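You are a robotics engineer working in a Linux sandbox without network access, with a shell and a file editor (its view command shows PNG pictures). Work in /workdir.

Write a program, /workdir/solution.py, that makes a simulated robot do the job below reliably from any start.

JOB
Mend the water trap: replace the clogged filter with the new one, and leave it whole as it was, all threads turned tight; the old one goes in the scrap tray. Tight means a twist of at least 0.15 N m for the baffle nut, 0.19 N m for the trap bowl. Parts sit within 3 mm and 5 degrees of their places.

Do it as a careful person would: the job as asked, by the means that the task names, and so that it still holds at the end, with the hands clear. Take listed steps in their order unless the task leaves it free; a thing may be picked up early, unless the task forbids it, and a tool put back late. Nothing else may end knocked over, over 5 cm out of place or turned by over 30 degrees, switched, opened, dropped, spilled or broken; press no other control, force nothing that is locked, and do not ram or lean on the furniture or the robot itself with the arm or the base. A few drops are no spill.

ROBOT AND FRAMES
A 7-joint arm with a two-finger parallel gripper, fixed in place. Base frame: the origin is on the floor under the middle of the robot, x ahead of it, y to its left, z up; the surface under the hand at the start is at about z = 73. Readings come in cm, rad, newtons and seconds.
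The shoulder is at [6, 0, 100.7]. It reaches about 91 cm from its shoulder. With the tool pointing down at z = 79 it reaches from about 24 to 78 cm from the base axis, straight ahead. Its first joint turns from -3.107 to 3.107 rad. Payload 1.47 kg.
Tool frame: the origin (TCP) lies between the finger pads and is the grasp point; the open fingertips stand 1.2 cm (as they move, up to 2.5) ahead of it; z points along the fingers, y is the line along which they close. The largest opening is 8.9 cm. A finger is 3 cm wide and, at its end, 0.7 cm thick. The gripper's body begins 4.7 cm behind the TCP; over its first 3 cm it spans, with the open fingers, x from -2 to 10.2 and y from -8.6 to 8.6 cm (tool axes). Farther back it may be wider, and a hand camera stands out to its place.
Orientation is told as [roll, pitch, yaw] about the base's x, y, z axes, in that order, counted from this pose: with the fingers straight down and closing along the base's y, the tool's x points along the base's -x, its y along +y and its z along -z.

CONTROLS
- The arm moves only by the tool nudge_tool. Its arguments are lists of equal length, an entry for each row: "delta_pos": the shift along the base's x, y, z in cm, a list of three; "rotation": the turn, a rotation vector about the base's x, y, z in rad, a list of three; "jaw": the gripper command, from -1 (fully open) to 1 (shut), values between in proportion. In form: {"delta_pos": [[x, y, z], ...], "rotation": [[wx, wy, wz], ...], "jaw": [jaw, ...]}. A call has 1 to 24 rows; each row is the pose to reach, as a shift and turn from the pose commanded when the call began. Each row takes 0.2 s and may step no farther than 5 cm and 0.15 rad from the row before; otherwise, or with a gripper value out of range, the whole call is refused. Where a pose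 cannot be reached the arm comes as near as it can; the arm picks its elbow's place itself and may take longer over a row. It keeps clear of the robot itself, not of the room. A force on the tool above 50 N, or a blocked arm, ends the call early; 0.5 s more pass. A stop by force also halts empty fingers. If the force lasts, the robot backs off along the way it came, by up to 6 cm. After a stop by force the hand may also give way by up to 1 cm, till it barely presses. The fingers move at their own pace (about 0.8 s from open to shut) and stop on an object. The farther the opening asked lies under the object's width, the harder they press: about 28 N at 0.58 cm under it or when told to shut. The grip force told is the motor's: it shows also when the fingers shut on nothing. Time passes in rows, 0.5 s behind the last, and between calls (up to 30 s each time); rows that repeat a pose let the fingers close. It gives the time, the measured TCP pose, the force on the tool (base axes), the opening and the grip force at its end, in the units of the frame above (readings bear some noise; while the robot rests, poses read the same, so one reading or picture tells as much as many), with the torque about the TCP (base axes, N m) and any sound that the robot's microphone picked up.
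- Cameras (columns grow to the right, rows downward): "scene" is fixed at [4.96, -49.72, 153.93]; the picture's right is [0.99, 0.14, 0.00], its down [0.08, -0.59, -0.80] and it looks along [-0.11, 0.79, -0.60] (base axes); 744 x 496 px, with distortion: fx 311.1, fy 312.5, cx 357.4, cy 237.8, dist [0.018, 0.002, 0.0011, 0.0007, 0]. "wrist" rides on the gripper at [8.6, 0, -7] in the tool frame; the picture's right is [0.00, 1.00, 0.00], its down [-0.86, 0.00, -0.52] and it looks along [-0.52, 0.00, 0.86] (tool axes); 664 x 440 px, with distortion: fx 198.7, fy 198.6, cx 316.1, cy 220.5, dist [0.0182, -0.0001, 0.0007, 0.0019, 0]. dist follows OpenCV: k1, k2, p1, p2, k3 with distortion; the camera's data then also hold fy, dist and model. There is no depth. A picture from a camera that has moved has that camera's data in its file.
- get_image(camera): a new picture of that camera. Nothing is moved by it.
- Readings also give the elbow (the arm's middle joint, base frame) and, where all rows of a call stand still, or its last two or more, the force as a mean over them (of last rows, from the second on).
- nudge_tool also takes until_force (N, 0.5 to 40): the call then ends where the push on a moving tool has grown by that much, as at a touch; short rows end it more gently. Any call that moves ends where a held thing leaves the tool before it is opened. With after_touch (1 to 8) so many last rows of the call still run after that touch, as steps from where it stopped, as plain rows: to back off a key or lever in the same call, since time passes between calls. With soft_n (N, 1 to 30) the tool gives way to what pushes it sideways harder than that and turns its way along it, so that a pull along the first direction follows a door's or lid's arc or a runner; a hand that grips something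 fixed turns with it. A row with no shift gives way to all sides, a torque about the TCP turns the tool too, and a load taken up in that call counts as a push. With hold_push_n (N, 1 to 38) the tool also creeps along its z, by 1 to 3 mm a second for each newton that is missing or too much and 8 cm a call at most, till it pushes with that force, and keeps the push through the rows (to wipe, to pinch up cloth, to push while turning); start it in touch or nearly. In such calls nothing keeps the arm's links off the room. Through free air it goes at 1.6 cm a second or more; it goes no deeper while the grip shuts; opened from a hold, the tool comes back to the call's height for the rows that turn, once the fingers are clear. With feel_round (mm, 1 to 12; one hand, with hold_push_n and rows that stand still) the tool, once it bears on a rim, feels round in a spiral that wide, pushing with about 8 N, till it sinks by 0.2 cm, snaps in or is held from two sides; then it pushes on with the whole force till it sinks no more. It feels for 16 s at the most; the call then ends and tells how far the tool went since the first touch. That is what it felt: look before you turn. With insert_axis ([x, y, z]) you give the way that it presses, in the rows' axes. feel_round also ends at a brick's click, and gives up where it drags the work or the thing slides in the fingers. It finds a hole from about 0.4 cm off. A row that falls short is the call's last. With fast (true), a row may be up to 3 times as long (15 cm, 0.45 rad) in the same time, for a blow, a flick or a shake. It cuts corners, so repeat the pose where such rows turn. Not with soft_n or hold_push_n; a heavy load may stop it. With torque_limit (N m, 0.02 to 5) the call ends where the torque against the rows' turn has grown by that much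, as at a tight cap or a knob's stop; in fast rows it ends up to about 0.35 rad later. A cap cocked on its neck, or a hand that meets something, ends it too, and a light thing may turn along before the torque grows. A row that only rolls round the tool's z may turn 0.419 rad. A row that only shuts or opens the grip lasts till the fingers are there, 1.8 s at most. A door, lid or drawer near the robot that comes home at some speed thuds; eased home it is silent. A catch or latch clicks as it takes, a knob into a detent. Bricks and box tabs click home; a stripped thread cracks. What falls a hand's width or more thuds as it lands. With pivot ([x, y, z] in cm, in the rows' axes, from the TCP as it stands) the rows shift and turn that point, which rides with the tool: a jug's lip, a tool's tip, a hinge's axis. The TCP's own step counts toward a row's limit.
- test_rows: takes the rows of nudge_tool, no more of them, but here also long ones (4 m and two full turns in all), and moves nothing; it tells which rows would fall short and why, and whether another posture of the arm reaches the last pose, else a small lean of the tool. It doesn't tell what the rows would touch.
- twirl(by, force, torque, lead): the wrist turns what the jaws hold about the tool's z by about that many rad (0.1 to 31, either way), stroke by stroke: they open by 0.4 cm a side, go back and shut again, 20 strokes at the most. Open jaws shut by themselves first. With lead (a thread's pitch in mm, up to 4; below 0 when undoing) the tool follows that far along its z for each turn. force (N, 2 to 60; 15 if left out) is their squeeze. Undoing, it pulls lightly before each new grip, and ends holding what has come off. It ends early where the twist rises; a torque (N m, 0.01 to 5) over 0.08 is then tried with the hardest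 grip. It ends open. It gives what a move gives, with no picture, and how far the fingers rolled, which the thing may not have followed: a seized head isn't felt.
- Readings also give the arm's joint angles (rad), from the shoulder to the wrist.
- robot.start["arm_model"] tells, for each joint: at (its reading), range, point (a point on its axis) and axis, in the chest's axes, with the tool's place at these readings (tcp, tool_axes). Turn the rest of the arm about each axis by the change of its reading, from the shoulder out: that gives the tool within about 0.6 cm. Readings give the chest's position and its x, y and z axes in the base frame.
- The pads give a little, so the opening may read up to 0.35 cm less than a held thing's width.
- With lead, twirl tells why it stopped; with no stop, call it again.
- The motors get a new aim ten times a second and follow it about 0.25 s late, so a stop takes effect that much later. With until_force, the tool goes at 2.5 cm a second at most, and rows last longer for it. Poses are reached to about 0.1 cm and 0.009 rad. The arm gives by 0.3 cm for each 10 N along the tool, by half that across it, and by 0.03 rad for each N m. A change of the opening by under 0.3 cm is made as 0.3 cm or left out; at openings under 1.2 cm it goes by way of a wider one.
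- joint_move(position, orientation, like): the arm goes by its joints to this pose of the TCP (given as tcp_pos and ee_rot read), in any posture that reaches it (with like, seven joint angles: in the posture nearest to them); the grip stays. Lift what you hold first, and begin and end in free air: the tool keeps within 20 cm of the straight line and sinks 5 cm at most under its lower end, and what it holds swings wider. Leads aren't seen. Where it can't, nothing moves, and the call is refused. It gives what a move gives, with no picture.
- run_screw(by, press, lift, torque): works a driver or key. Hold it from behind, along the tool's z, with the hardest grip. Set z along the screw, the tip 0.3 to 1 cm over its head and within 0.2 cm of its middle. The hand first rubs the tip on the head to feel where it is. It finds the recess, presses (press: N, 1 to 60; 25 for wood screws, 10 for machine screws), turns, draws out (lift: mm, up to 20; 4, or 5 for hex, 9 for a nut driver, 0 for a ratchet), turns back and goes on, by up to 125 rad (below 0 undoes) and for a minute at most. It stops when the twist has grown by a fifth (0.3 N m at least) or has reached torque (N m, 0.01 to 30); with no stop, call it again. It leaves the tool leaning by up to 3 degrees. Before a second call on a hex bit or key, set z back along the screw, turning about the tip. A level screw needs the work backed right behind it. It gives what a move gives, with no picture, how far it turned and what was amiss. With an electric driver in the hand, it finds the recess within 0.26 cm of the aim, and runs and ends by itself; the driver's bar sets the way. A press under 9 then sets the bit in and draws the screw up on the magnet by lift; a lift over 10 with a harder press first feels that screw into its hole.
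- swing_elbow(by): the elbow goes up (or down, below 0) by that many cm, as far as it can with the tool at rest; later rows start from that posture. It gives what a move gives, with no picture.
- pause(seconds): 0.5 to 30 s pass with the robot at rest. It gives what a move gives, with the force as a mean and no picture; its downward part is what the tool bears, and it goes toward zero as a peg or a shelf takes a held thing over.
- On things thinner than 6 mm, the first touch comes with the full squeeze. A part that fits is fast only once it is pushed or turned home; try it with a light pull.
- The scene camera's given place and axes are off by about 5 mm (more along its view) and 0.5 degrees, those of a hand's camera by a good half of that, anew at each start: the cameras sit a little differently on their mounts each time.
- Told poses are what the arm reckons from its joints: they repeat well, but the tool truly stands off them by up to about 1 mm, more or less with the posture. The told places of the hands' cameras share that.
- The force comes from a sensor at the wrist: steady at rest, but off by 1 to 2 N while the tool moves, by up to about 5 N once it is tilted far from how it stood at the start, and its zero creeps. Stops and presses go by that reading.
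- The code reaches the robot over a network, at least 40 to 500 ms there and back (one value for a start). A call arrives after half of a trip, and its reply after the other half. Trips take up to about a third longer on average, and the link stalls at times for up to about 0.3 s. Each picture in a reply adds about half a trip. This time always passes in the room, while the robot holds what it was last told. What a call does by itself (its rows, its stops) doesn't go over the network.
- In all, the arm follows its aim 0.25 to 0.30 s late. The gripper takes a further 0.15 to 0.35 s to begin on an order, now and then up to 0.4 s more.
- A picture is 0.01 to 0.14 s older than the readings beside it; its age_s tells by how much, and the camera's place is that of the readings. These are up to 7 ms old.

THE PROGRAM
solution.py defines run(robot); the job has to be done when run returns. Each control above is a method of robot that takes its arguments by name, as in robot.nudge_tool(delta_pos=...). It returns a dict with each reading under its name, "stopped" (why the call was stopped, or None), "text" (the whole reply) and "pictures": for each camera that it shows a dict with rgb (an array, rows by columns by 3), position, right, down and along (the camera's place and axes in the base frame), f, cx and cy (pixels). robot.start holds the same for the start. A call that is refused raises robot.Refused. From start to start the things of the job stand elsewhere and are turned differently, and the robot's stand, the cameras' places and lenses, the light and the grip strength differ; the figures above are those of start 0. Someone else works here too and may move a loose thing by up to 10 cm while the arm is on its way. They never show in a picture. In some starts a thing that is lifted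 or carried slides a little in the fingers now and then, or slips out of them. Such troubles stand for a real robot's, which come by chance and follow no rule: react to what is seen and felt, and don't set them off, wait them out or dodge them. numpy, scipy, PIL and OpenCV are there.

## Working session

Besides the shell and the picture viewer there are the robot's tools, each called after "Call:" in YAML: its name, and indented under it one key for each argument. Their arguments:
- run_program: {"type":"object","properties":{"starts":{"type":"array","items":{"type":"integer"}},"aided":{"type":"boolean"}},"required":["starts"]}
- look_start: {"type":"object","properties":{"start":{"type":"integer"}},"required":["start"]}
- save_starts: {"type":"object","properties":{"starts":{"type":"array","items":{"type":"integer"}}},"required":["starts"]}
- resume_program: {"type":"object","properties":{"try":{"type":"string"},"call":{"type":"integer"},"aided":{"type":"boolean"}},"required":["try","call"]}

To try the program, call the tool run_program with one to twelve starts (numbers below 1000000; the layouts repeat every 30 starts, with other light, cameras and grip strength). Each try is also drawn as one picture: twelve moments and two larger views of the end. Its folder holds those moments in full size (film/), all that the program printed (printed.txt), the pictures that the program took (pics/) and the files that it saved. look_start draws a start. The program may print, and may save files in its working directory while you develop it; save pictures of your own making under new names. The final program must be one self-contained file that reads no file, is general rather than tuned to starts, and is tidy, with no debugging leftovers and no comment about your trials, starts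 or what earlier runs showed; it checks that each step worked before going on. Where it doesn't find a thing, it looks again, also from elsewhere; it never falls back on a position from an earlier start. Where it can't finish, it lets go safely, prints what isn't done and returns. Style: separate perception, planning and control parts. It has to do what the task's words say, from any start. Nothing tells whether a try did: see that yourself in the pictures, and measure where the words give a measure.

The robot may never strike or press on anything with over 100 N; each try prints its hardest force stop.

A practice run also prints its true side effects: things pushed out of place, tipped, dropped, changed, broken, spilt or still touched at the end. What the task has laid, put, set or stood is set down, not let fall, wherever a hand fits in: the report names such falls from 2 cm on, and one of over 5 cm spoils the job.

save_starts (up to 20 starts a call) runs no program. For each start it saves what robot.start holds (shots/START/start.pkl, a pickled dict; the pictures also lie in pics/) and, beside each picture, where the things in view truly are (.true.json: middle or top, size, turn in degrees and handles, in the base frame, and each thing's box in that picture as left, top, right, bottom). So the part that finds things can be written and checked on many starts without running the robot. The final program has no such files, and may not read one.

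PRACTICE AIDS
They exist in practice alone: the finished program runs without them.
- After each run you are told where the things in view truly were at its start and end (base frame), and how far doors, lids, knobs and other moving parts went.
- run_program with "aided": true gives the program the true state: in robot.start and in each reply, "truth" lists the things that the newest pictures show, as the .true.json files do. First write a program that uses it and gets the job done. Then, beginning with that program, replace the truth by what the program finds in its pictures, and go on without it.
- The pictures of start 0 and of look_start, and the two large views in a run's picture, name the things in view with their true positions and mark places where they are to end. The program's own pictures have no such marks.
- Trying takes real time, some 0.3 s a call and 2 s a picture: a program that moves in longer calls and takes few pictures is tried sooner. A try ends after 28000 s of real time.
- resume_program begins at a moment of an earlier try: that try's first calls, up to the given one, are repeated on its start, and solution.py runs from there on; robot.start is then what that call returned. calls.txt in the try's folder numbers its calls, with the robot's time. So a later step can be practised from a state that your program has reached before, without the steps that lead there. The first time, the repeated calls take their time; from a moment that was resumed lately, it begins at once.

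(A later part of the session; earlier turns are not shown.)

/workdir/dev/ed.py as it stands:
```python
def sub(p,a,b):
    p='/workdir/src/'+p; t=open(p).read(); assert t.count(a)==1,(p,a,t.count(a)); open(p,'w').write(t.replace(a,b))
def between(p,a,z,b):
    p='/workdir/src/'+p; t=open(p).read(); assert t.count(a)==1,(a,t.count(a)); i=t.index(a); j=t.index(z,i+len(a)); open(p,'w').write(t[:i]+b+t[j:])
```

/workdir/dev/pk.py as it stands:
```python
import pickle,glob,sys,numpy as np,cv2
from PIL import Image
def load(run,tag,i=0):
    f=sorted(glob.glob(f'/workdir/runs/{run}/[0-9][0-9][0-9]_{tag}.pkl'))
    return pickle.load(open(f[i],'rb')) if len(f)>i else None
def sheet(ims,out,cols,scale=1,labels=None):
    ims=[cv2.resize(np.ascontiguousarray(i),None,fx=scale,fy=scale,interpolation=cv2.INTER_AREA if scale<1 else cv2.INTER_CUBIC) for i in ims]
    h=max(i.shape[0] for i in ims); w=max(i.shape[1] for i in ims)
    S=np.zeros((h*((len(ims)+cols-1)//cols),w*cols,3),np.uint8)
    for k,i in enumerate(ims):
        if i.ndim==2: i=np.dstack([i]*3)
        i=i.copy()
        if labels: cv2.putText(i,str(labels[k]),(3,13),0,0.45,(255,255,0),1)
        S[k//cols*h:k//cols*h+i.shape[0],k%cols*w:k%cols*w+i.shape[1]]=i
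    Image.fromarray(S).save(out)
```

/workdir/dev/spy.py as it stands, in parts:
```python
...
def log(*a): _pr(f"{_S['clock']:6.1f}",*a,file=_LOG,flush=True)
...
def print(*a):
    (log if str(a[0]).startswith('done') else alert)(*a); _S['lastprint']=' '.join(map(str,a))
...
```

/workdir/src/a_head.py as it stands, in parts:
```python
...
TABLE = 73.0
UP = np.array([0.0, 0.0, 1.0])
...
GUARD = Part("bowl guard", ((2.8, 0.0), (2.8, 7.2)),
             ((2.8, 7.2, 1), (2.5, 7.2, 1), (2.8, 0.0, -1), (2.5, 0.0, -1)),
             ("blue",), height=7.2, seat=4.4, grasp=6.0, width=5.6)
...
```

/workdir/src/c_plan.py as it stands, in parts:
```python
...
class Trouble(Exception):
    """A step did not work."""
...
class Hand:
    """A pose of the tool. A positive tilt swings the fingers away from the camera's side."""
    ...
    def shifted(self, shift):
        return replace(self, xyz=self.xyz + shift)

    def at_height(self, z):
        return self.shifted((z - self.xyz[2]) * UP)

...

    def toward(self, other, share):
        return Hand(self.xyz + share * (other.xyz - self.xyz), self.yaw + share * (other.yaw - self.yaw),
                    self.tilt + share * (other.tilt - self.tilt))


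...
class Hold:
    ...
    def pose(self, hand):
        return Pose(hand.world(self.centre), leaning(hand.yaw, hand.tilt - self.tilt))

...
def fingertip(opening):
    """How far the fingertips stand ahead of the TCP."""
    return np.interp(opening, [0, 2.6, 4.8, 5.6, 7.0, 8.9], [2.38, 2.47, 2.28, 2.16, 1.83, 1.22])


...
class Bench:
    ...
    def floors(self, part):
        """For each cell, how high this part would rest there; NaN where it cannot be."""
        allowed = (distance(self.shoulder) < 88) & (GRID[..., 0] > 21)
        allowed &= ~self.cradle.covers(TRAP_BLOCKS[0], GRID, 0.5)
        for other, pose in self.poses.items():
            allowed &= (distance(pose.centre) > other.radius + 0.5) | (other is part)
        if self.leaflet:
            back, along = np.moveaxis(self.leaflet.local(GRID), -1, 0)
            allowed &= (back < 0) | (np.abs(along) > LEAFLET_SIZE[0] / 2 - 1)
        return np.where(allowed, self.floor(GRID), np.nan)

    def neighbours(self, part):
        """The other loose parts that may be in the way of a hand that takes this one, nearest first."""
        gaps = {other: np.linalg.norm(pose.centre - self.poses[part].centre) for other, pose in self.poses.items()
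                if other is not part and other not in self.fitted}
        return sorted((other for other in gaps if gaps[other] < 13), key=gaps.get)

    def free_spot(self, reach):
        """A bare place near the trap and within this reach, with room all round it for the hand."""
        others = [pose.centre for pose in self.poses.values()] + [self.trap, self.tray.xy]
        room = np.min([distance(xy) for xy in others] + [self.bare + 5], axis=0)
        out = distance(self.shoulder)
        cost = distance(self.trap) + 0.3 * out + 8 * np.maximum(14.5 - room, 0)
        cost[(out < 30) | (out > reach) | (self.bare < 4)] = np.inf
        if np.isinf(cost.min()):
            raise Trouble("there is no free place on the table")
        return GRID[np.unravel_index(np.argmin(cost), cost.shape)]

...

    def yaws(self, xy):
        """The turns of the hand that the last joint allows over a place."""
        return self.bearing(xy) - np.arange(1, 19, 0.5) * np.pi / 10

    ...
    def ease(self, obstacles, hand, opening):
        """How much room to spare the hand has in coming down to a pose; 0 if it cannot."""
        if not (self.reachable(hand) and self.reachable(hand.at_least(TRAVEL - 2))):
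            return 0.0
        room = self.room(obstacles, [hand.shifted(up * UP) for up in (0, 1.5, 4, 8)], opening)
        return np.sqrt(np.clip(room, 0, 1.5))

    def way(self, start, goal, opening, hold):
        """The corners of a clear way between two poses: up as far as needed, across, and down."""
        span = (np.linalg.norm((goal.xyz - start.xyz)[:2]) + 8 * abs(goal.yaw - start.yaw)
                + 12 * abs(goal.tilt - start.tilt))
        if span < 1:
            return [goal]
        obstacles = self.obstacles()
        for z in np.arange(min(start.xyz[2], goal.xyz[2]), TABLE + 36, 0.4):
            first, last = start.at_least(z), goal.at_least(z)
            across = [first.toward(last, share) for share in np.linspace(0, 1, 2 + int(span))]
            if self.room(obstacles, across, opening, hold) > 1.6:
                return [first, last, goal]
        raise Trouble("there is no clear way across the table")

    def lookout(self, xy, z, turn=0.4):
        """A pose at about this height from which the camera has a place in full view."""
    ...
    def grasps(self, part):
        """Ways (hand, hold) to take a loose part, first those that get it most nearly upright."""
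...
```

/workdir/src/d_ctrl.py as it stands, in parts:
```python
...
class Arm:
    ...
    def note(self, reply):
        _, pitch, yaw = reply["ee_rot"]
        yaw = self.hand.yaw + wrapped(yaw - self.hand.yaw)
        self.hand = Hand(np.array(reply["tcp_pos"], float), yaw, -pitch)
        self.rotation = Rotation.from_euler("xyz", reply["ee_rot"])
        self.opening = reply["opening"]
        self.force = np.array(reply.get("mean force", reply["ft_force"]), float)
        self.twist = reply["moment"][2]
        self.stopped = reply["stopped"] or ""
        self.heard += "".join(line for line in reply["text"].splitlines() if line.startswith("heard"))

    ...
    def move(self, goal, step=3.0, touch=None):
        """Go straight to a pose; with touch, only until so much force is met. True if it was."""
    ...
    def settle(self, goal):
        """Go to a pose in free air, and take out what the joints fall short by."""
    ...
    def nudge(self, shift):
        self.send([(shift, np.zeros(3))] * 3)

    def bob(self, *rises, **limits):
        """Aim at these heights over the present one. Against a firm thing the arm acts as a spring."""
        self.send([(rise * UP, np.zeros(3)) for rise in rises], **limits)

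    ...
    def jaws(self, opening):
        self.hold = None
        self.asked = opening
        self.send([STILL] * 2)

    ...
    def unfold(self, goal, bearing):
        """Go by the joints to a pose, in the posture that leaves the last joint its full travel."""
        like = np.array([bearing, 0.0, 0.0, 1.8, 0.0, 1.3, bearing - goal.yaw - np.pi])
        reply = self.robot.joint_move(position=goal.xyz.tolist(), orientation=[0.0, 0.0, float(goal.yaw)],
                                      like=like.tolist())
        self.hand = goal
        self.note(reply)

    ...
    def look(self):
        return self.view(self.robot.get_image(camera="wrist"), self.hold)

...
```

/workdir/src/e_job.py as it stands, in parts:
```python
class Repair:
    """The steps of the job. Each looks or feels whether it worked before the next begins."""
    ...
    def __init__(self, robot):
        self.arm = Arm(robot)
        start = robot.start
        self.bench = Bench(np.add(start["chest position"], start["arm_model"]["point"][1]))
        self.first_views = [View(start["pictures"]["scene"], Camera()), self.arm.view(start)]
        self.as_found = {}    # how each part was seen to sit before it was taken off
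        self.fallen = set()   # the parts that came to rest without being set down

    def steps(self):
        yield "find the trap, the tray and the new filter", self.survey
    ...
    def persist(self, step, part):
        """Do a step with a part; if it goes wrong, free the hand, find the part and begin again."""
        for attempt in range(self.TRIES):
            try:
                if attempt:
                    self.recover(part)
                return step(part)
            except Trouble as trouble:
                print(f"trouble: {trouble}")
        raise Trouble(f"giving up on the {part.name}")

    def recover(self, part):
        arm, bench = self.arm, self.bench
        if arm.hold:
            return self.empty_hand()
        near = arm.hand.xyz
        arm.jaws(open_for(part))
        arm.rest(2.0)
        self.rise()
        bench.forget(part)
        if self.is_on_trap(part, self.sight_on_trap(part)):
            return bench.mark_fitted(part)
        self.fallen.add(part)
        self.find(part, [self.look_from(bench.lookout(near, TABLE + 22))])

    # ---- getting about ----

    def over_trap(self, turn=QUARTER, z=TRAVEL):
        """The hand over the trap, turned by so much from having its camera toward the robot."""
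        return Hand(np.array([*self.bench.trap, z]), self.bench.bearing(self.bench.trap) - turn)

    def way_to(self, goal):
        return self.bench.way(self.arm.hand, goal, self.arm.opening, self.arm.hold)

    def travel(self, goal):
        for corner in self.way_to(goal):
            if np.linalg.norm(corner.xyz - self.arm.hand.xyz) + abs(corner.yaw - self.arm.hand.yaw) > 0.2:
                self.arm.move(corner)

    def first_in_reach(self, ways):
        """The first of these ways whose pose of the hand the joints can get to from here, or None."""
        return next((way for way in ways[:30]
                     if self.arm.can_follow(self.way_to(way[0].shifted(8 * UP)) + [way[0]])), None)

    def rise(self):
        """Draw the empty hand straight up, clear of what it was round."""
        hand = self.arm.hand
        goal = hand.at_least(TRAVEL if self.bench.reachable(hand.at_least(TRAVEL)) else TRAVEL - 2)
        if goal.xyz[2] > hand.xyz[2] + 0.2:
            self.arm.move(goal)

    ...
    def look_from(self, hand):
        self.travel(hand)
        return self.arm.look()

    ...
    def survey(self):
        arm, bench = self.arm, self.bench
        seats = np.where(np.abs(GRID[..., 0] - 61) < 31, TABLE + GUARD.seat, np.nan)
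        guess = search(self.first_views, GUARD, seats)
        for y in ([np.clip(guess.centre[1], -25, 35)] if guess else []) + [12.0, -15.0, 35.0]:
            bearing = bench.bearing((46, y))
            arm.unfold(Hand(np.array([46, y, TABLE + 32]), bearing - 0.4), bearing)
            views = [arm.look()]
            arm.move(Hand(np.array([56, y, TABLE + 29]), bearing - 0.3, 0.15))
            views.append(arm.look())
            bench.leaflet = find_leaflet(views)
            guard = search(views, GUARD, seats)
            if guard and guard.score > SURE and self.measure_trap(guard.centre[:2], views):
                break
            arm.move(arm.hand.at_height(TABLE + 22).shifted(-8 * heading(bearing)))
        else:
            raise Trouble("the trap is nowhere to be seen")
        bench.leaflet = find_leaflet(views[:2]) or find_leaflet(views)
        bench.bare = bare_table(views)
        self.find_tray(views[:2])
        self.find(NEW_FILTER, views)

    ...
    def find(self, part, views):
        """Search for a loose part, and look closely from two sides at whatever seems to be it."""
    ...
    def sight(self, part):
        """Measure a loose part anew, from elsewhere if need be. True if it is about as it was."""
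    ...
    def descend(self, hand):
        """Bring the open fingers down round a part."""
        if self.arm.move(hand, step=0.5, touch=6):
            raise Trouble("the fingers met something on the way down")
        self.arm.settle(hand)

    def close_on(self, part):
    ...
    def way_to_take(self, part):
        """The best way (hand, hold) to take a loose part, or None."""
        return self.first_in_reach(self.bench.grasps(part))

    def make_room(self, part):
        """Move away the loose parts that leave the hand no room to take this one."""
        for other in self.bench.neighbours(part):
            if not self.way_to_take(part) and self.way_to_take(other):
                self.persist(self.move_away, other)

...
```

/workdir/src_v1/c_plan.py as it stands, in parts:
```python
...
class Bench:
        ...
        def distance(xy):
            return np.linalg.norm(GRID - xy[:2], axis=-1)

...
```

```bash
cd /workdir; cat src/b_percep.py
```

```text
# ======================================================================================
# Perception
# ======================================================================================

# Middle and spread of each colour, as log(green), log(red/green) and log(blue/green), all
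# less the table's own values, which takes out the light and the camera's colour cast.
COLOURS = {
    "wood": ((-0.1, 0.0, 0.0), (0.4, 0.045, 0.06)),
    "red": ((-0.6, 0.45, 0.15), (0.6, 0.17, 0.12)),
    "blue": ((-0.6, -0.35, 0.62), (0.6, 0.14, 0.16)),
    "white": ((0.15, -0.13, 0.25), (0.2, 0.05, 0.07)),
    "brass": ((-0.6, 0.15, -0.6), (0.55, 0.13, 0.3)),
    "black": ((-1.2, -0.11, 0.28), (0.55, 0.06, 0.07)),
    "glass": ((-0.6, -0.1, 0.12), (0.25, 0.05, 0.06)),
    "grime": ((-1.1, 0.02, 0.1), (0.3, 0.07, 0.1)),
    "rust": ((-1.9, 0.27, 0.2), (0.3, 0.12, 0.12)),
}
SURE = 0.45   # the least score at which a part counts as seen
CELL = 0.5
GRID = np.stack(np.meshgrid(np.arange(18, 106, CELL), np.arange(-50, 75, CELL), indexing="ij"), -1)


def grid_at(z):
    return np.dstack([GRID, np.full(GRID.shape[:2], z)])


def distance(xy):
    """How far each cell lies from a place."""
    return np.linalg.norm(GRID - xy[:2], axis=-1)


def cell_of(xy):
    index = np.round((np.asarray(xy)[:2] - GRID[0, 0]) / CELL).astype(int)
    return tuple(np.clip(index, 0, np.array(GRID.shape[:2]) - 1))


def mean_seen(values, least=0.35):
    """Mean over the last axis of what is in view; 0 where too little is."""
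    seen = np.isfinite(values).sum(-1)
    return np.nansum(values, -1) / np.maximum(seen, least * values.shape[-1])


@dataclass
class Camera:
    """What the pictures have taught about a camera: how it sits, and how the table looks to it."""
    mount: np.ndarray = field(default_factory=lambda: np.zeros(6))
    table: np.ndarray = field(default_factory=lambda: np.array([5.0, 0.13, -0.25]))


class View:
    """A picture with its camera. What is out of view or behind the hand reads as NaN."""

    def __init__(self, picture, camera, hand=()):
        self.picture = picture
        self.mount = camera.mount
        self.told_axes = np.array([picture[key] for key in ("right", "down", "along")], float)
        rgb = cv2.GaussianBlur(picture["rgb"].astype(np.float32), (0, 0), 0.8) + 2 + self.gaps(hand)[..., None]

        log = np.log(rgb)
        tone = np.dstack([log[..., 1], log[..., 0] - log[..., 1], log[..., 2] - log[..., 1]])
        table = self.read(tone, self.project(grid_at(TABLE)[16:100:2, 60:200:2])).reshape(-1, 3)
        table = table[np.isfinite(table[:, 0])]
        if len(table) > 800:
            camera.table = np.median(table[table[:, 2] <= np.percentile(table[:, 2], 70)], 0)
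        tone -= np.float32(camera.table)
        fits = {name: np.exp(-0.5 * (((tone - np.float32(mid)) / np.float32(spread)) ** 2).sum(-1))
                for name, (mid, spread) in COLOURS.items()}
        total = sum(fits.values()) + 1e-3
        self.colours = {name: fit / total for name, fit in fits.items()}

        light = cv2.blur(rgb.mean(-1), (3, 3))[..., None] + 25
        du, dv = (cv2.Sobel(rgb, -1, *d, scale=1 / 8) / light for d in ((1, 0), (0, 1)))
        self.edges = np.dstack([(du * du).mean(-1), (du * dv).mean(-1), (dv * dv).mean(-1)])

    @property
    def origin(self):
        return np.array(self.picture["position"]) + self.mount[:3] @ self.told_axes

    def project(self, points):
        axes = Rotation.from_rotvec(self.mount[3:]).as_matrix() @ self.told_axes
        local = (points - self.origin) @ axes.T
        depth = np.maximum(local[..., 2], 0.25 * np.linalg.norm(local, axis=-1))
        x, y = local[..., 0] / depth, local[..., 1] / depth
        k1, k2, p1, p2, _ = self.picture.get("dist", (0,) * 5)
        r2 = x * x + y * y
        radial = 1 + k1 * r2 + k2 * r2 * r2
        u = x * radial + 2 * p1 * x * y + p2 * (r2 + 2 * x * x)
        v = y * radial + 2 * p2 * x * y + p1 * (r2 + 2 * y * y)
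        f = self.picture["f"]
        return np.stack([self.picture["cx"] + f * u,
                         self.picture["cy"] + self.picture.get("fy", f) * v], -1)

    def gaps(self, pieces):
        """An image that is NaN where these convex pieces are, and 0 elsewhere."""
        gaps = np.zeros(self.picture["rgb"].shape[:2], np.float32)
        for piece in pieces:
            cv2.fillConvexPoly(gaps, cv2.convexHull(self.project(piece).astype(np.int32)), np.nan)
        return gaps

    def without(self, pieces):
        view, gaps = copy(self), self.gaps(pieces)
        view.colours = {name: share + gaps for name, share in self.colours.items()}
        view.edges = self.edges + gaps[..., None]
        return view

    @staticmethod
    def read(image, pixels):
        return cv2.remap(image, pixels.astype(np.float32), None, cv2.INTER_LINEAR,
                         borderValue=(np.nan,) * 4)

    def contrast(self, pixels, normals):
        """How strongly the picture changes along these normals."""
        uu, uv, vv = np.moveaxis(self.read(self.edges, pixels), -1, 0)
        nu, nv = normals.T
        return np.sqrt(np.abs(uu * nu * nu + 2 * uv * nu * nv + vv * nv * nv))

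    def colour(self, names):
        return sum(self.colours[name] for name in names)

    def from_above(self, names, z):
        """How much of these colours lies over each cell of the table, at height z."""
        return self.read(self.colour(names), self.project(grid_at(z)))


def outline(view, part, pose, count=60):
    """The part's edges as this view sees them: points, and the normals of their pictures.

    The first `count` points are the silhouette, with the normals pointing outward.
    """
    cloud = circles(part, pose, part.profile, 48).reshape(-1, 3)
    pixels = view.project(cloud).astype(np.float32)
    hull = cv2.convexHull(pixels, returnPoints=False)[:, 0]
    hull = np.append(hull, hull[0])
    run = np.append(0, np.cumsum(np.linalg.norm(np.diff(pixels[hull], axis=0), axis=1)))
    stops = np.linspace(0, run[-1], count, endpoint=False)
    loops = [np.stack([np.interp(stops, run, cloud[hull, k]) for k in range(3)], -1)]
    eye = (view.origin - pose.centre) @ pose.axis + part.height / 2
    for radius, height, side in part.rings:
        if side * (eye - height) >= 0:
            points = max(8, int(0.5 * count * radius / part.radius))
            loops.append(circles(part, pose, [(radius, height)], points)[0])
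    along = np.vstack([view.project(np.roll(loop, -1, 0)) - view.project(np.roll(loop, 1, 0))
                       for loop in loops])
    return np.vstack(loops), unit(along[:, ::-1] * [1, -1] + 1e-9), count


def match(view, part, pose, shifts, sharp=False):
    """How well the picture shows the part at each of these shifts from the pose."""
    points, normals, count = outline(view, part, pose)
    pixels = view.project(points + shifts[:, None])
    edge = mean_seen(np.sqrt(view.contrast(pixels, normals) / 0.1))
    if sharp:
        return edge
    per_cm = view.picture["f"] / np.linalg.norm(pose.centre - view.origin)
    step = normals[:count] * max(1.5, 0.4 * per_cm)
    colour = view.colour(part.colours)
    inside = view.read(colour, pixels[:, :count] - step)
    outside = view.read(colour, pixels[:, :count] + step)
    score = edge * mean_seen(inside * (1 - outside))
    return score * (0.2 + 1.2 * brass_share(view, part, pose, shifts)) if part.brass else score


def brass_share(view, part, pose, shifts):
    """How much of what should show as brass does so; about a half if none of it faces the camera."""
    rings = circles(part, pose, part.brass, 12)
    facing = (unit(rings - rings.mean(1, keepdims=True)) * unit(view.origin - rings)).sum(-1)
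    points, weights = rings.reshape(-1, 3), facing.clip(0).ravel() ** 2
    brass = view.read(view.colours["brass"], view.project(points + shifts[:, None]))
    return (np.nan_to_num(brass) @ weights + 0.05) / (np.isfinite(brass) @ weights + 0.1)


def fit(view, part, pose, reach=1.0, ways=np.eye(3)[:2]):
    """Shift the pose along the given ways, by up to about reach, to where it fits best."""
    ticks = np.linspace(-1, 1, 9)
    steps = np.stack(np.meshgrid(*[ticks] * len(ways)), -1).reshape(-1, len(ways)) @ ways
    grain = np.linalg.norm(pose.centre - view.origin) / view.picture["f"]
    while reach > 0.3 * grain:
        shifts = steps * reach
        best = np.argmax(match(view, part, pose, shifts, sharp=reach < 2.5 * grain))
        pose = Pose(pose.centre + shifts[best], pose.axis)
        reach /= 3
    return replace(pose, score=float(match(view, part, pose, np.zeros((1, 3)))[0]))


def edge_points(view, part, pose, reach):
    """Points of the part's outline, the normals of their pictures, and the nearest real edges."""
    points, normals, _ = outline(view, part, pose, 120)
    pixels, offsets = view.project(points), np.linspace(-reach, reach, 25)[:, None]
    strength = np.nan_to_num(view.contrast(pixels + offsets[..., None] * normals, normals))
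    found = (strength.max(0) > 0.03) & (np.abs(strength.argmax(0) - 12) < 11)
    weights = strength[:, found] ** 6
    offset = (weights * offsets).sum(0) / weights.sum(0)
    return points[found] - pose.centre, normals[found], pixels[found] + offset[:, None] * normals[found]


def calibrate(views, part, pose):
    """Fit the hand camera's mount, which the views share, and the place of a standing part.

    As the views are taken at several turns of the hand, the two can be told apart.
    """
    mount = views[0].mount
    doubt = np.array([0.3, 0.3, 0.5, 0.006, 0.006, 0.006])
    for reach in (1.0, 0.3, 0.0, 0.0):
        edges = [edge_points(view, part, fit(view, part, pose, reach, np.eye(3)), 2.0) for view in views]

        def misses(x):
            mount[:] = x[2:]
            centre = np.append(x[:2], pose.centre[2])
            return np.concatenate([((view.project(points + centre) - pixels) * normals).sum(-1) / 3
                                   for view, (points, normals, pixels) in zip(views, edges)] + [x[2:] / doubt])

        best = least_squares(misses, np.append(pose.centre[:2], mount), x_scale=[0.3, 0.3, *doubt],
                             loss="soft_l1", f_scale=0.5).x
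        mount[:] = best[2:]
        pose = Pose(np.append(best[:2], pose.centre[2]))
    return replace(pose, score=min(fit(view, part, pose, 0.0).score for view in views))


def merged(views, names, z):
    """The views' mean of these colours over each cell; 0 where no view sees the cell."""
    return mean_seen(np.dstack([view.from_above(names, z) for view in views]), 1e-3)


def blobs(views, part, z, allowed, count):
    """The likeliest places for a patch of the part's colours and size at height z."""
    share = merged(views, part.colours, z).astype(np.float32)
    size = 0.8 * part.radius / CELL
    share = cv2.GaussianBlur(share, (0, 0), size)
    xx, xy, yy = (cv2.Sobel(share, -1, *order, scale=size ** 2 / 4) for order in ((2, 0), (1, 1), (0, 2)))
    peak = -(xx + yy) / 2 - np.hypot((xx - yy) / 2, xy)   # the lesser curvature, which edges lack
    top = (peak == cv2.dilate(peak, np.ones((7, 7)))) & (peak > 0.03) & allowed
    return GRID[top][np.argsort(-peak[top])[:count]]


def postures(part, xy, floor):
    """The ways that a part may rest at a place."""
    axes = [end * UP for end in part.ends]
    for angle in np.arange(0, np.pi * (2 if part in (BOWL, NUT) else 1), np.pi / 12):
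        axes.append(np.cos(part.droop) * heading(angle) - np.sin(part.droop) * UP)
    return [resting(part, xy, floor, axis) for axis in axes]


def refine(view, part, pose, reach):
    """Fit the place of a resting part and, if it lies on its side, the way it points."""
    best = fit(view, part, pose, reach)
    for step in (0.16, 0.08, 0.04) if pose.quarters == 1 else ():
        axes = Rotation.from_euler("z", [[-step], [0.0], [step]]).apply(best.axis)
        tries = [fit(view, part, Pose(best.centre, axis), 0.3) for axis in axes]
        best = max(tries, key=lambda p: p.score + match(view, part, p, np.zeros((1, 3)), sharp=True)[0])
    return best


def slots(view, pose, height):
    """The dark streaks round the guard's near side at a height: their strength and their turn."""
    rings = circles(GUARD, pose, [(GUARD.radius, height + up) for up in (-0.25, 0.0, 0.25)], 180)
    out = unit(rings[1] - rings[1].mean(0))
    to_eye = view.origin - rings[1]
    facing = (out * unit(to_eye - np.outer(to_eye @ pose.axis, pose.axis))).sum(-1) > 0.45
    blue = np.log(view.picture["rgb"][..., 2].astype(np.float32) + 8) + 0 * view.edges[..., 0]
    light = view.read(blue, view.project(rings)).mean(0)
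    dark = np.nan_to_num(np.minimum(np.roll(light, 5), np.roll(light, -5)) - light).clip(0) * facing
    return dark.max(), np.angle(np.sum(dark ** 2 * np.exp(1j * SLOTS * direction(out.T)))) / SLOTS


def read_slots(views, pose):
    """Tell the guard's top from its foot, as its slots lie nearer the top, and read their turn."""
    top, foot = (sum(slots(view, pose, height)[0] for view in views) for height in (5.6, 1.6))
    spin = max(slots(view, pose, GUARD.height / 2) for view in views)[1]
    return replace(pose, axis=pose.axis if top >= foot else -pose.axis, spin=spin)


def identify(views, part, guesses, expected=None):
    """The pose near the guesses that best explains the views; where two show it, both have a say."""
    spot = guesses[0].centre[None, None]
    views = [view for view in views if np.isfinite(view.read(view.edges, view.project(spot))).all()]
    tries = [(fit(view, part, pose, 1.5), view) for view in views for pose in guesses]
    tries.sort(key=lambda pair: -pair[0].score)
    found = [replace(guesses[0], score=0.0)]
    for pose, view in tries[:3] + [(expected, view) for view in views if expected]:
        pose = refine(view, part, pose, 0.6)
        others = [fit(other, part, pose, 0.6).score for other in views if other is not view]
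        found.append(replace(pose, score=np.sqrt(pose.score * max(others, default=pose.score))))
    best = max(found, key=lambda p: p.score * (1.2 if expected and alike(part, p, expected) else 1.0))
    return read_slots(views, best) if part is GUARD and views else best


def alike(part, pose, other):
    along = pose.axis @ other.axis
    return (abs(along) if part.reversible else along) > 0.97 and np.linalg.norm(pose.centre - other.centre) < 1.0


def search(views, part, floors):
    """The part's best pose, or None if nothing has its colours.

    floors tells for each cell how high a part would rest there, or NaN where none can be.
    """
    places = blobs(views, part, np.nanmin(floors) + 0.6 * part.height, np.isfinite(floors), 5)
    found = [identify(views, part, postures(part, xy, floors[cell_of(xy)])) for xy in places]
    found = [pose for pose in found if np.isfinite(floors[cell_of(pose.centre)])]
    return max(found, key=lambda pose: pose.score, default=None)


def best_board(layer, weight, yaws, bonus=0.0):
    """Where, and at which turn, a pattern weight(along, across) fits a map of the table best."""
    ticks = np.arange(-26, 26.1, CELL)
    x, y = np.meshgrid(ticks, ticks, indexing="ij")
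    boards = []
    for yaw in yaws:
        kernel = weight(x * np.cos(yaw) + y * np.sin(yaw), y * np.cos(yaw) - x * np.sin(yaw))
        reply = cv2.filter2D(layer, -1, kernel / kernel[kernel > 0].sum(), borderType=cv2.BORDER_CONSTANT)
        cell = np.unravel_index(np.argmax(reply + bonus), reply.shape)
        boards.append(((reply + bonus)[cell], Board(GRID[cell], yaw, reply[cell])))
    return max(boards, key=lambda pair: pair[0])[1]


def find_tray(views):
    """The red tray, with its long side along its x, or None."""
    def weight(x, y):
        out = np.maximum(np.abs(x) - TRAY_SIZE[0] / 2, np.abs(y) - TRAY_SIZE[1] / 2)
        return np.clip(-out / CELL, -1, 1) * (np.abs(out) < 1.8)

    tray = best_board(merged(views, ("red",), TABLE + 0.8 * TRAY_SIZE[2]), weight, np.arange(0, np.pi, 0.08))
    return tray if tray.score > 0.4 else None


def find_leaflet(views):
    """The middle of the leaflet's lower edge, with its x toward its back, or None."""
    def weight(x, y):
        half = LEAFLET_SIZE[0] / 2
        beside = (np.abs(y) > half + 1) & (np.abs(y) < half + 4) & (x > 0)
        return np.clip(x / CELL, -1, 1) * (np.abs(x) < 2) * ((np.abs(y) < half) * 1.0 - beside)

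    layer = merged(views, ("white",), TABLE) - merged(views, ("wood",), TABLE)
    leaflet = best_board(layer, weight, np.arange(-0.8, 0.81, 0.04), bonus=-0.025 * np.abs(GRID[..., 0] - 65))
    return leaflet if leaflet.score > 0.9 else None


def find_cradle(views, xy):
    """The trap's cradle, whose turn shows by the brass ports on its two sides."""
    ports = merged(views, ("brass",), TABLE + 2.9) ** 3 * (np.abs(distance(xy) - 4.2) < 0.9)
    round_ = direction(np.moveaxis(GRID - xy, -1, 0))
    return Board(xy, np.angle(np.sum(ports * np.exp(2j * round_))) / 2 - QUARTER)


def is_bare(view, xy, radius):
    """Whether all that shows of the table round a place is wood."""
    wood = view.from_above(("wood",), TABLE)[distance(xy) < radius]
    return np.count_nonzero(wood < 0.3) * CELL ** 2 < 3.0


def bare_table(views):
    """For each cell, how far the table is seen to be bare all round it."""
    wood = np.nan_to_num(np.dstack([view.from_above(("wood",), TABLE) for view in views])).max(-1)
    bare = cv2.medianBlur((wood > 0.5).astype(np.uint8), 3)
    return CELL * distance_transform_edt(np.pad(bare, 1))[1:-1, 1:-1]
```

```bash
cd /workdir; cat dev/spy.py dev/drop.py dev/build.py dev/ed.py dev/off.py; ls runs | tail -40
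```

```text
# ---------------- dev harness ----------------
import pickle, builtins, time, functools, traceback
_LOG=open('log.txt','w'); _pr=builtins.print; _S=dict(clock=0,T={},off=None,n=0,tag=[],notes=[])
def log(*a): _pr(f"{_S['clock']:6.1f}",*a,file=_LOG,flush=True)
def alert(*a): log('##',*a); _S['notes'].append(f"{_S['clock']:.0f} "+' '.join(map(str,a)))
def print(*a):
    (log if str(a[0]).startswith('done') else alert)(*a); _S['lastprint']=' '.join(map(str,a))
np.set_printoptions(precision=2,suppress=True,linewidth=200)
class Spy:
    def __init__(s,r): s.r=r; s.start=r.start; s.Refused=r.Refused; s.last=r.start; s.watch(r.start)
    def watch(s,l):
        rep=_S.get('rep'); held=rep and rep.arm.hold and rep.arm.hold.part.name
        for t in l.get('truth') or []:
            if 'centre' not in t: continue
            n=t['name']; c=np.array(t['centre']); o=_S['T'].get(n); _S['T'][n]=t
            if n==held and 'tcp_pos' in s.last:
                off=Rotation.from_euler('xyz',s.last['ee_rot']).inv().apply(c-s.last['tcp_pos'])
                if _S['off'] is None: log('  in hand',n,off,t['tilt']); _S['off']=off
                elif np.linalg.norm(off-_S['off'])>0.22: alert('slide',n,off-_S['off'],'tilt',t['tilt'],'tcp',s.last['tcp_pos']); _S['off']=off
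            elif o is not None and (np.linalg.norm((c-o['centre'])[:2])>0.35 or abs(t['tilt']-o['tilt'])>5): alert('MOVED',n,o['centre'],'->',t['centre'],'tilt',t['tilt'],'tcp',s.last['tcp_pos'],_S['tag'][-1:])
        if not held: _S['off']=None
    def __getattr__(s,name):
        f=getattr(s.r,name)
        def call(**kw):
            l=f(**kw); _S['calls']=_S.get('calls',0)+1
            if 'tcp_pos' in l:
                s.last=l; _S['clock']=l['clock']
                ex=[x for x in l['text'].split('\n') if not x.startswith(('clock','tcp','ee_','ft_','moment','opening','gripper_','elbow','chest','joint','mean f','stopped in','stops so'))]
                k={a:b for a,b in kw.items() if a not in('delta_pos','rotation','jaw')}
                log('    ',_S['calls'],name[:5],len(kw.get('jaw',[])),k or '',l['tcp_pos'],l['ee_rot'][1:],'F',l.get('mean force',l['ft_force']),'M',l['moment'][2],'o',l['opening'],'q7',l['joint angles'][6],(l['stopped'] or '')[8:60],ex or '')
                if 'passed its' in (l['stopped'] or '') or any('reach' in x for x in ex) or 'feel_round' in kw: alert(_S['tag'][-1:],l['stopped'],ex)
            elif name=='test_rows' and 'short' in l['text']: log('    ',_S['calls'],l['text'])
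            s.watch(l)
            if name=='get_image':
                _S['n']+=1; rep=_S['rep']
                pickle.dump(dict(pic=l['pictures'][kw['camera']],truth=l.get('truth'),mount=rep.arm.camera.mount.copy(),table=rep.arm.camera.table.copy(),hold=rep.arm.hold and (rep.arm.hold.part.name,rep.arm.hold.centre,rep.arm.hold.tilt),last={k:v for k,v in s.last.items() if k not in('pictures','truth','arm_model')}),open(f"{_S['n']:03d}_{'-'.join(_S['tag'][-2:])}.pkl",'wb'))
            return l
        return call
def _trace(cls,name):
    f=getattr(cls,name)
    @functools.wraps(f)
    def g(self,*a,**k):
        part=a[0] if a and isinstance(a[0],Part) else None
        _S['tag'].append(name+('.'+part.name.replace(' ','') if part else '')); log('>'*len(_S['tag']),_S['tag'][-1],'call',_S.get('calls',0))
        try: r=f(self,*a,**k)
        finally: _S['tag'].pop()
        if name in('sight','find') and part in self.bench.poses:
            p=self.bench.poses[part]; t=_S['T'].get(part.name); log('   =',name,r,p.centre,p.axis,round(p.score,2),'err',t and p.centre-t['centre'])
        elif name=='survey':
            b=self.bench; t=_S['T']; log('   = trap',b.trap,'mount',self.arm.camera.mount,b.tray,b.leaflet,{n:(v['centre'],v['yaw']) for n,v in t.items()})
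        elif name=='find_tray': log('   =',self.bench.tray,_S['T'].get('scrap tray'))
        elif r is not None: log('   =',name,r)
        return r
    setattr(cls,name,g)
for _n in [n for n,f in vars(Repair).items() if callable(f) and n not in('__init__','steps','persist','over_trap','travel','looks','look_from','way_to','way_to_take','first_in_reach','is_on_trap','held_by_thread','close_on','regrip','rise','descend')]: _trace(Repair,_n)
_init=Repair.__init__
def _i(self,robot): _init(self,robot); _S['rep']=self
Repair.__init__=_i
_hs=Arm.has_slid
def _h(self):
    c=self.hold.centre; r=_hs(self)
    if r: alert('has_slid',self.hold.part.name,self.hold.centre-c)
    return r
Arm.has_slid=_h
_run=run
def run(robot):
    t=time.process_time()
    try: _run(Spy(robot))
    except Exception: alert(traceback.format_exc()[-700:])
    for n in _S['notes'][:9]: _pr(n[:260])
    _pr('END',_S.get('lastprint','')[:40],_S['clock'],'calls',_S.get('calls'),'cpu',round(time.process_time()-t))

# ---- dev: let go of carried parts on purpose, to exercise the recovery ----
_send=Arm.send
def _dsend(self,rows,**limits):
    if 'rng' not in _S:
        _S['rng']=rng=np.random.default_rng(int(self.robot.start['pictures']['scene']['rgb'].sum()))
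        names=[p.name for p in DROPPED]
        _S['drops']={n:(1 if 'filter' in n else rng.integers(1,3)) for n in rng.choice(names,NDROP,replace=False)}
    rng=_S['rng']
    if self.hold and not limits and len(rows)>=4 and np.linalg.norm(np.asarray(rows[-1][0])[:2])>6:
        n=self.hold.part.name
        if n in _S['drops']:
            _S['drops'][n]-=1
            if _S['drops'][n]==0:
                k=int(rng.integers(1,len(rows)-1)); o=self.order(rows)
                o['jaw']=[1.0]*max(k-2,0)+[float(1-2*(self.hold.part.width+1.2)/FULL_OPENING)]*(len(rows)-max(k-2,0))
                r=self.robot.nudge_tool(**o); self.note(r); alert('DROP',n,'at',r['tcp_pos'],r['stopped'] and r['stopped'][8:50])
                self.note(self.robot.nudge_tool(**self.order([STILL]*2)))
                return _send(self,[STILL],**limits)
    return _send(self,rows,**limits)
Arm.send=_dsend
NDROP=2; DROPPED=(BOWL,NUT,OLD_FILTER)
import glob,sys
def text(files=None): return ''.join(open(f).read() for f in sorted(glob.glob('/workdir/src/*.py')))
if __name__=='__main__':
    t=text().rstrip('\n')+'\n'
    for f in sys.argv[1:]: t+=open(f).read()
    open('/workdir/solution.py','w').write(t)
def sub(p,a,b):
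    p='/workdir/src/'+p; t=open(p).read(); assert t.count(a)==1,(p,a,t.count(a)); open(p,'w').write(t.replace(a,b))
def between(p,a,z,b):
    p='/workdir/src/'+p; t=open(p).read(); assert t.count(a)==1,(a,t.count(a)); i=t.index(a); j=t.index(z,i+len(a)); open(p,'w').write(t[:i]+b+t[j:])
import sys; sys.path.insert(0,'/workdir/dev')
from pk import *
import build
exec(compile(build.text(),'sol','exec'))
np.set_printoptions(precision=2,suppress=True,linewidth=200)
def tr(d,n):
    l=[t for t in d['truth'] if t['name']==n and 'centre' in t]
    return np.array(l[0]['centre']) if l else None
def handpieces(l):
    R=Rotation.from_euler('xyz',l['ee_rot']).as_matrix()@np.diag([-1,1,-1]); w=l['opening']/2
    tip=np.interp(2*w,[0,2.6,4.8,7,8.9],[2.38,2.47,2.28,1.83,1.22])+0.25
    P=[]
    for s in(-1,1):
        P.append([(x,s*y,z) for x in(-1.8,1.8) for y,z in[(w-0.25,tip),(w+1.2,tip),(w-0.25,tip-4),(w+2.4,tip-4)]])
        P.append([(x,s*y,z) for x in(-2.1,2.1) for y,z in[(w,tip-3.5),(w+2.6,tip-3.5),(min(w,1.5),-5),(w+5,-5)]])
    P.append([(x,y,z) for x in(-2.2,2.2) for y in(-7,7) for z in(-4.4,-5)]+[(3.5,y,-7) for y in(-7,7)])
    return [np.array(p)@R.T+l['tcp_pos'] for p in P]
def V(d,m=None): return View(d['pic'],Camera() if m is None else Camera(m),handpieces(d['last']) if d['pic']['rgb'].shape[0]==440 else ())
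def overlay(v,part,pose,k=4,r=50):
    pts,n,c=outline(v,part,pose); u=v.project(pts); c0=v.project(pose.centre).astype(int)
    im=np.pad(v.picture['rgb'],((200,200),(200,200),(0,0)))[c0[1]+200-r:c0[1]+200+r,c0[0]+200-r:c0[0]+200+r]
    im=cv2.resize(im,None,fx=k,fy=k,interpolation=cv2.INTER_CUBIC)
    for q in (u-c0+r+0.5)*k-0.5: cv2.circle(im,(int(round(q[0])),int(round(q[1]))),1,(0,255,0),-1)
    return im
PAL=dict(wood=(120,90,40),red=(255,0,0),blue=(0,60,255),white=(255,255,255),brass=(255,200,0),black=(150,0,200),glass=(0,200,120),grime=(255,120,160),rust=(120,40,0))
def classes(v): return np.nan_to_num(sum(v.colours[n][...,None]*np.array(PAL[n]) for n in v.colours),nan=60).astype(np.uint8)
def L(run,pat,i=0):
    f=sorted(glob.glob(f'/workdir/runs/{run}/*{pat}*.pkl')); return pickle.load(open(f[i],'rb'))
def W(d):
    l=d['last']; h=Hand(np.array(l['tcp_pos']),l['ee_rot'][2],-l['ee_rot'][1]); return View(d['pic'],Camera(d['mount'],d['table']) if 'table' in d else Camera(d['mount']),hand_blocks(h,l['opening']))
def crop(im,v,c,r=55,k=3):
    u=v.project(np.array(c,float)).astype(int)+200; return cv2.resize(np.pad(im,((200,200),(200,200),(0,0)))[u[1]-r:u[1]+r,u[0]-r:u[0]+r],None,fx=k,fy=k,interpolation=cv2.INTER_CUBIC)
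def both(d,c,r=55,k=3):
    v=W(d); return [crop(d['pic']['rgb'],v,c,r,k),crop(classes(v),v,c,r,k)]
023_start66
023_start69
023_start73
024_start103
024_start107
024_start114
024_start115
024_start117
024_start66
024_start69
024_start73
025_start114
025_start115
025_start117
025_start36
025_start48
025_start66
025_start69
025_start73
026_start48
026_start61
026_start62
026_start64
026_start65
026_start68
026_start70
026_start71
026_start74
026_start84
026_start90
026_start97
027_start114
027_start117
027_start48
027_start66
027_start69
027_start84
028_start48
028_start66
028_start82
```

```bash
cd /workdir; cat dev/e12.py; grep -n "trouble\|##" runs/026_start71/log.txt | cut -c1-220 | head -40
```

```text
def _exp(robot):
    r=Repair(robot); r.find=lambda *a:None; r.survey(); arm=r.arm
    arm.jaws(5.2)
    rim = r.over_trap(z=TABLE + GUARD.seat + GUARD.height + fingertip(arm.opening))
    arm.settle(rim.shifted(1.5 * UP))
    for depth in (1.9,2.4,2.9,3.4):
      for hold in (0,1):
        try:
            arm.move(rim.shifted(-0.8 * UP), step=0.15, touch=2); z=arm.force
            if hold:
                arm.bob(*np.linspace(-0.2, -depth, 10), -depth, -depth); _pr(depth,'hold',arm.force-z,arm.opening,arm.stopped[:60]); arm.jaws(7.2); r.rise(); arm.jaws(5.2); arm.settle(rim.shifted(1.5 * UP))
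            else: arm.bob(*np.linspace(-0.2, -depth, 10), -depth, -depth, -depth / 2, 0.3); _pr(depth,arm.opening,arm.stopped[:60])
        except Trouble as t: _pr(depth,hold,t,arm.stopped[:90]); arm.jaws(7.2); r.rise(); arm.jaws(5.2); arm.settle(rim.shifted(1.5 * UP))
    arm.jaws(7.2); r.rise()
_run=_exp
def alert(*a): log('##',*a)
238: 373.7 ## slide clogged filter [  1.22  -4.26 -11.5 ] tilt 90 tcp [50.47, 20.21, 88.01]
239: 373.7 ## DROP clogged filter at [50.47, 20.21, 88.01] None
242: 376.1 ## trouble: the clogged filter slipped out of the fingers
277: 416.5 ## trouble: the fingers met something on the way down
284: 426.4 ## ['sight_on_trap.cloggedfilter'] None ['out of reach, approached as far as the arm can: row 18 (row 18: joint 7 at its end (1 is at the shoulder); short by 0.4 cm and 0.087 rad)']
286: 427.2 ## ['sight_on_trap.cloggedfilter'] None ['out of reach, approached as far as the arm can: row 1 (row 1: joint 6, 7 at its end (1 is at the shoulder); short by 0.6 cm and 0.105 rad)']
288: 428.1 ## ['sight_on_trap.cloggedfilter'] None ['out of reach, approached as far as the arm can: row 1 (row 1: joint 6, 7 at its end (1 is at the shoulder); short by 0.6 cm and 0.105 rad)']
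291: 429.2 ## ['recover.cloggedfilter'] None ['out of reach, approached as far as the arm can: row 1 (row 1: joint 6, 7 at its end (1 is at the shoulder); short by 0.4 cm and 0.105 rad)']
293: 430.1 ## ['recover.cloggedfilter'] None ['out of reach, approached as far as the arm can: row 1 (row 1: joint 6, 7 at its end (1 is at the shoulder); short by 0.4 cm and 0.105 rad)']
296: 431.9 ## ['find.cloggedfilter'] None ['out of reach, approached as far as the arm can: row 1 (row 1: joint 6, 7 at its end (1 is at the shoulder); short by 0.5 cm and 0.122 rad)']
298: 432.8 ## ['find.cloggedfilter'] None ['out of reach, approached as far as the arm can: row 1 (row 1: joint 6, 7 at its end (1 is at the shoulder); short by 0.4 cm and 0.122 rad)']
300: 434.1 ## ['find.cloggedfilter'] None ['out of reach, approached as far as the arm can: row 2 (row 2: joint 6, 7 at its end (1 is at the shoulder); short by 0.7 cm and 0.052 rad)']
302: 434.9 ## ['find.cloggedfilter'] None ['out of reach, approached as far as the arm can: row 1 (row 1: joint 6, 7 at its end (1 is at the shoulder); short by 0.6 cm and 0.035 rad)']
307: 436.4 ## ['scrapped.cloggedfilter'] None ['out of reach, approached as far as the arm can: row 1 (row 1: joint 6, 7 at its end (1 is at the shoulder); short by 0.1 cm and 0.105 rad)']
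309: 437.3 ## ['scrapped.cloggedfilter'] None ['out of reach, approached as far as the arm can: row 1 (row 1: joint 6, 7 at its end (1 is at the shoulder); short by 0.1 cm and 0.105 rad)']
359: 457.6 ## slide clogged filter [-0.79  0.07 -3.75] tilt 90 tcp [53.24, 14.63, 79.36]
360: 457.6 ## trouble: the clogged filter slipped out of the fingers
367: 467.4 ## ['sight_on_trap.cloggedfilter'] None ['out of reach, approached as far as the arm can: row 14 (row 14: joint 6, 7 at its end (1 is at the shoulder); short by 0.5 cm and 0.087 rad)']
369: 468.2 ## ['sight_on_trap.cloggedfilter'] None ['out of reach, approached as far as the arm can: row 1 (row 1: joint 6, 7 at its end (1 is at the shoulder); short by 0.5 cm and 0.087 rad)']
371: 469.0 ## ['sight_on_trap.cloggedfilter'] None ['out of reach, approached as far as the arm can: row 1 (row 1: joint 6, 7 at its end (1 is at the shoulder); short by 0.5 cm and 0.087 rad)']
374: 470.1 ## ['recover.cloggedfilter'] None ['out of reach, approached as far as the arm can: row 1 (row 1: joint 6, 7 at its end (1 is at the shoulder); short by 0.1 cm and 0.052 rad)']
376: 470.9 ## ['recover.cloggedfilter'] None ['out of reach, approached as far as the arm can: row 1 (row 1: joint 6, 7 at its end (1 is at the shoulder); short by 0.2 cm and 0.07 rad)']
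379: 473.0 ## ['find.cloggedfilter'] None ['out of reach, approached as far as the arm can: row 1 (row 1: joint 6, 7 at its end (1 is at the shoulder); short by 0.2 cm and 0.087 rad)']
381: 473.9 ## ['find.cloggedfilter'] None ['out of reach, approached as far as the arm can: row 1 (row 1: joint 6, 7 at its end (1 is at the shoulder); short by 0.1 cm and 0.087 rad)']
383: 475.4 ## ['find.cloggedfilter'] None ['out of reach, approached as far as the arm can: row 3 (row 3: joint 6, 7 at its end (1 is at the shoulder); short by 1.2 cm and 0.087 rad)']
385: 476.2 ## ['find.cloggedfilter'] None ['out of reach, approached as far as the arm can: row 1 (row 1: joint 6, 7 at its end (1 is at the shoulder); short by 0.4 cm and 0.052 rad)']
390: 477.7 ## ['scrapped.cloggedfilter'] None ['out of reach, approached as far as the arm can: row 1 (row 1: joint 6, 7 at its end (1 is at the shoulder); short by 0.1 cm and 0.105 rad)']
392: 478.5 ## ['scrapped.cloggedfilter'] None ['out of reach, approached as far as the arm can: row 1 (row 1: joint 6, 7 at its end (1 is at the shoulder); short by 0.1 cm and 0.105 rad)']
532: 597.2 ## ['lower_onto_trap.newfilter'] stopped in row 4: it sank and bears again, or is held from two sides; the commanded pose is now the measured one ['the tool went since the first touch: [-0.13, -0.13, 0.01]']
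560: 618.3 ## slide baffle nut [ -4.84  -6.66 -11.22] tilt 103 tcp [64.08, 20.15, 87.69]
561: 618.3 ## DROP baffle nut at [64.08, 20.15, 87.69] None
564: 620.7 ## trouble: the baffle nut slipped out of the fingers
592: 653.0 ## trouble: the fingers met something on the way down
621: 692.2 ## trouble: the fingers met something on the way down
650: 731.3 ## trouble: the fingers met something on the way down
679: 770.5 ## trouble: the fingers met something on the way down
680: 770.5 ## stopped: giving up on the baffle nut. Not done: fit the baffle nut; fit the trap bowl; fit the bowl guard; check the scrap tray
```

```bash
cd /workdir; cat > /tmp/p.py <<'EOF'
import sys; sys.path.insert(0,'/workdir/dev')
from ed import *
sub('c_plan.py','''    def toward(self, other, share):''','''    def apart(self, other):
        """About how far the parts of the hand move between two poses."""
        return (np.linalg.norm(other.xyz - self.xyz) + 8 * abs(other.yaw - self.yaw)
                + 12 * abs(other.tilt - self.tilt))

    def toward(self, other, share):''')
sub('c_plan.py','''        span = (np.linalg.norm((goal.xyz - start.xyz)[:2]) + 8 * abs(goal.yaw - start.yaw)
                + 12 * abs(goal.tilt - start.tilt))
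''','''        span = goal.apart(start.at_height(goal.xyz[2]))
''')
sub('c_plan.py','''        return np.sqrt(np.clip(room, 0, 1.5))
''','''        return np.interp(room, [0.0, 0.6, 1.5], [0.0, 1.5, 1.75])
''')
sub('c_plan.py','''            allowed &= (distance(pose.centre) > other.radius + 0.5) | (other is part)
''','''            if other is not part and set(other.colours) & set(part.colours):
                allowed &= distance(pose.centre) > other.radius + 0.5
''')
between('c_plan.py','    def neighbours(self, part):','    def free_spot','''    def neighbours(self, part, reach):
        """The other loose parts within this reach of a part, nearest first."""
        centre = self.poses[part].centre
        gaps = {other: np.linalg.norm(pose.centre - centre) for other, pose in self.poses.items()
                if other is not part and other not in self.fitted}
        return sorted((other for other in gaps if gaps[other] < reach), key=gaps.get)

''')
sub('d_ctrl.py','''        self.opening = reply["opening"]
''','''        self.wrist_folded = reply["joint angles"][5] < 0
        self.opening = reply["opening"]
''')
sub('e_job.py','''        self.fallen = set()   # the parts that came to rest without being set down
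''','''        self.fallen = set()   # the parts that came to rest without being set down
        self.bumps = []       # the poses that the fingers could not get down to
''')
sub('e_job.py','''            except Trouble as trouble:
                print(f"trouble: {trouble}")
''','''            except (Trouble, self.arm.robot.Refused) as trouble:
                print(f"trouble: {trouble}")
''')
sub('e_job.py','''        self.find(part, [self.look_from(bench.lookout(near, TABLE + 22))])
''','''        self.find(part, [self.look_from(bench.lookout(near, TABLE + 22))])
        for other in bench.neighbours(part, 6.0):
            self.sight(other)
''')
sub('e_job.py','''    def travel(self, goal):
        for corner in self.way_to(goal):
            if np.linalg.norm(corner.xyz - self.arm.hand.xyz) + abs(corner.yaw - self.arm.hand.yaw) > 0.2:
                self.arm.move(corner)
''','''    def travel(self, goal):
        if not goal.tilt:
            self.untwist()
        for corner in self.way_to(goal):
            if corner.apart(self.arm.hand) > 0.3:
                self.arm.move(corner)

    def untwist(self):
        """If the wrist has folded over to its other side, take the arm back to its usual posture."""
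        arm = self.arm
        if arm.wrist_folded:
            home = self.bench.home(arm.hand.xyz[1])
            self.rise()
            arm.move(replace(arm.hand, xyz=home.xyz))
            arm.unfold(home, self.bench.bearing(home.xyz))
''')
sub('c_plan.py','''    def yaws(self, xy):''','''    def home(self, y):
        """A pose high over the near side of the table, where the arm is free to change its posture."""
        xyz = np.array([46.0, np.clip(y, -25, 35), TABLE + 32])
        return Hand(xyz, self.bearing(xyz) - 0.4)

    def yaws(self, xy):''')
sub('e_job.py','''        for y in ([np.clip(guess.centre[1], -25, 35)] if guess else []) + [12.0, -15.0, 35.0]:
            bearing = bench.bearing((46, y))
            arm.unfold(Hand(np.array([46, y, TABLE + 32]), bearing - 0.4), bearing)
            views = [arm.look()]
            arm.move(Hand(np.array([56, y, TABLE + 29]), bearing - 0.3, 0.15))
''','''        for y in ([guess.centre[1]] if guess else []) + [12.0, -15.0, 35.0]:
            home = bench.home(y)
            bearing = bench.bearing(home.xyz)
            arm.unfold(home, bearing)
            views = [arm.look()]
            arm.move(Hand(home.xyz + [10, 0, -3], home.yaw + 0.1, 0.15))
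''')
sub('e_job.py','''        """Bring the open fingers down round a part."""
        if self.arm.move(hand, step=0.5, touch=6):
            raise Trouble("the fingers met something on the way down")
        self.arm.settle(hand)
''','''        """Bring the open fingers down round a part. A touch at the very end is no harm."""
        arm = self.arm
        if not arm.move(hand, step=0.5, touch=6):
            arm.settle(hand)
        elif arm.hand.xyz[2] < hand.xyz[2] + 0.6:
            arm.nudge(0.2 * UP)
        else:
            self.bumps.append(hand)
            raise Trouble("the fingers met something on the way down")
''')
sub('e_job.py','''        return self.first_in_reach(self.bench.grasps(part))
''','''        self.untwist()
        return self.first_in_reach([way for way in self.bench.grasps(part)
                                    if all(way[0].apart(bump) > 2.5 for bump in self.bumps)])
''')
sub('e_job.py','''self.bench.neighbours(part):''','''self.bench.neighbours(part, 13.0):''')
sub('e_job.py','''        arm, bench = self.arm, self.bench
        for _ in range(self.TRIES):
            xy = bench.free_spot''','''        arm, bench = self.arm, self.bench
        self.untwist()
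        for _ in range(self.TRIES):
            xy = bench.free_spot''')
sub('e_job.py','''            arm.bob(*np.linspace(-0.2, -depth, 10), -depth, -depth, -depth / 2, 0.3)
''','''            arm.bob(*np.linspace(-0.2, -depth, 10), -depth, -depth, -depth / 2, 0.3,
                    until_force=40, after_touch=2)
''')
EOF
python3 /tmp/p.py && cat > dev/e12.py <<'EOF'
def _exp(robot):
    r=Repair(robot); r.find=lambda *a:None; r.survey(); arm=r.arm
    arm.jaws(5.2)
    rim = r.over_trap(z=TABLE + GUARD.seat + GUARD.height + fingertip(arm.opening))
    arm.settle(rim.shifted(1.5 * UP))
    for depth in (1.9,2.4,2.9,3.4,3.4):
        try:
            arm.move(rim.shifted(-0.8 * UP), step=0.15, touch=2); z=arm.force; t=_S['clock']; z0=arm.hand.xyz[2]
            arm.bob(*np.linspace(-0.2, -depth, 10), -depth, -depth, -depth / 2, 0.3,until_force=40,after_touch=2); _pr(depth,arm.opening,arm.stopped[:120],_S['clock']-t,arm.force-z,arm.hand.xyz[2]-z0)
        except Trouble as t: _pr(depth,t,arm.stopped[:90]); arm.jaws(7.2); r.rise(); arm.jaws(5.2); arm.settle(rim.shifted(1.5 * UP))
    arm.jaws(7.2); r.rise()
_run=_exp
def alert(*a): log('##',*a)
EOF
python3 dev/build.py dev/spy.py dev/e12.py; python3 -c "import solution"
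```

```text
(no output)
```

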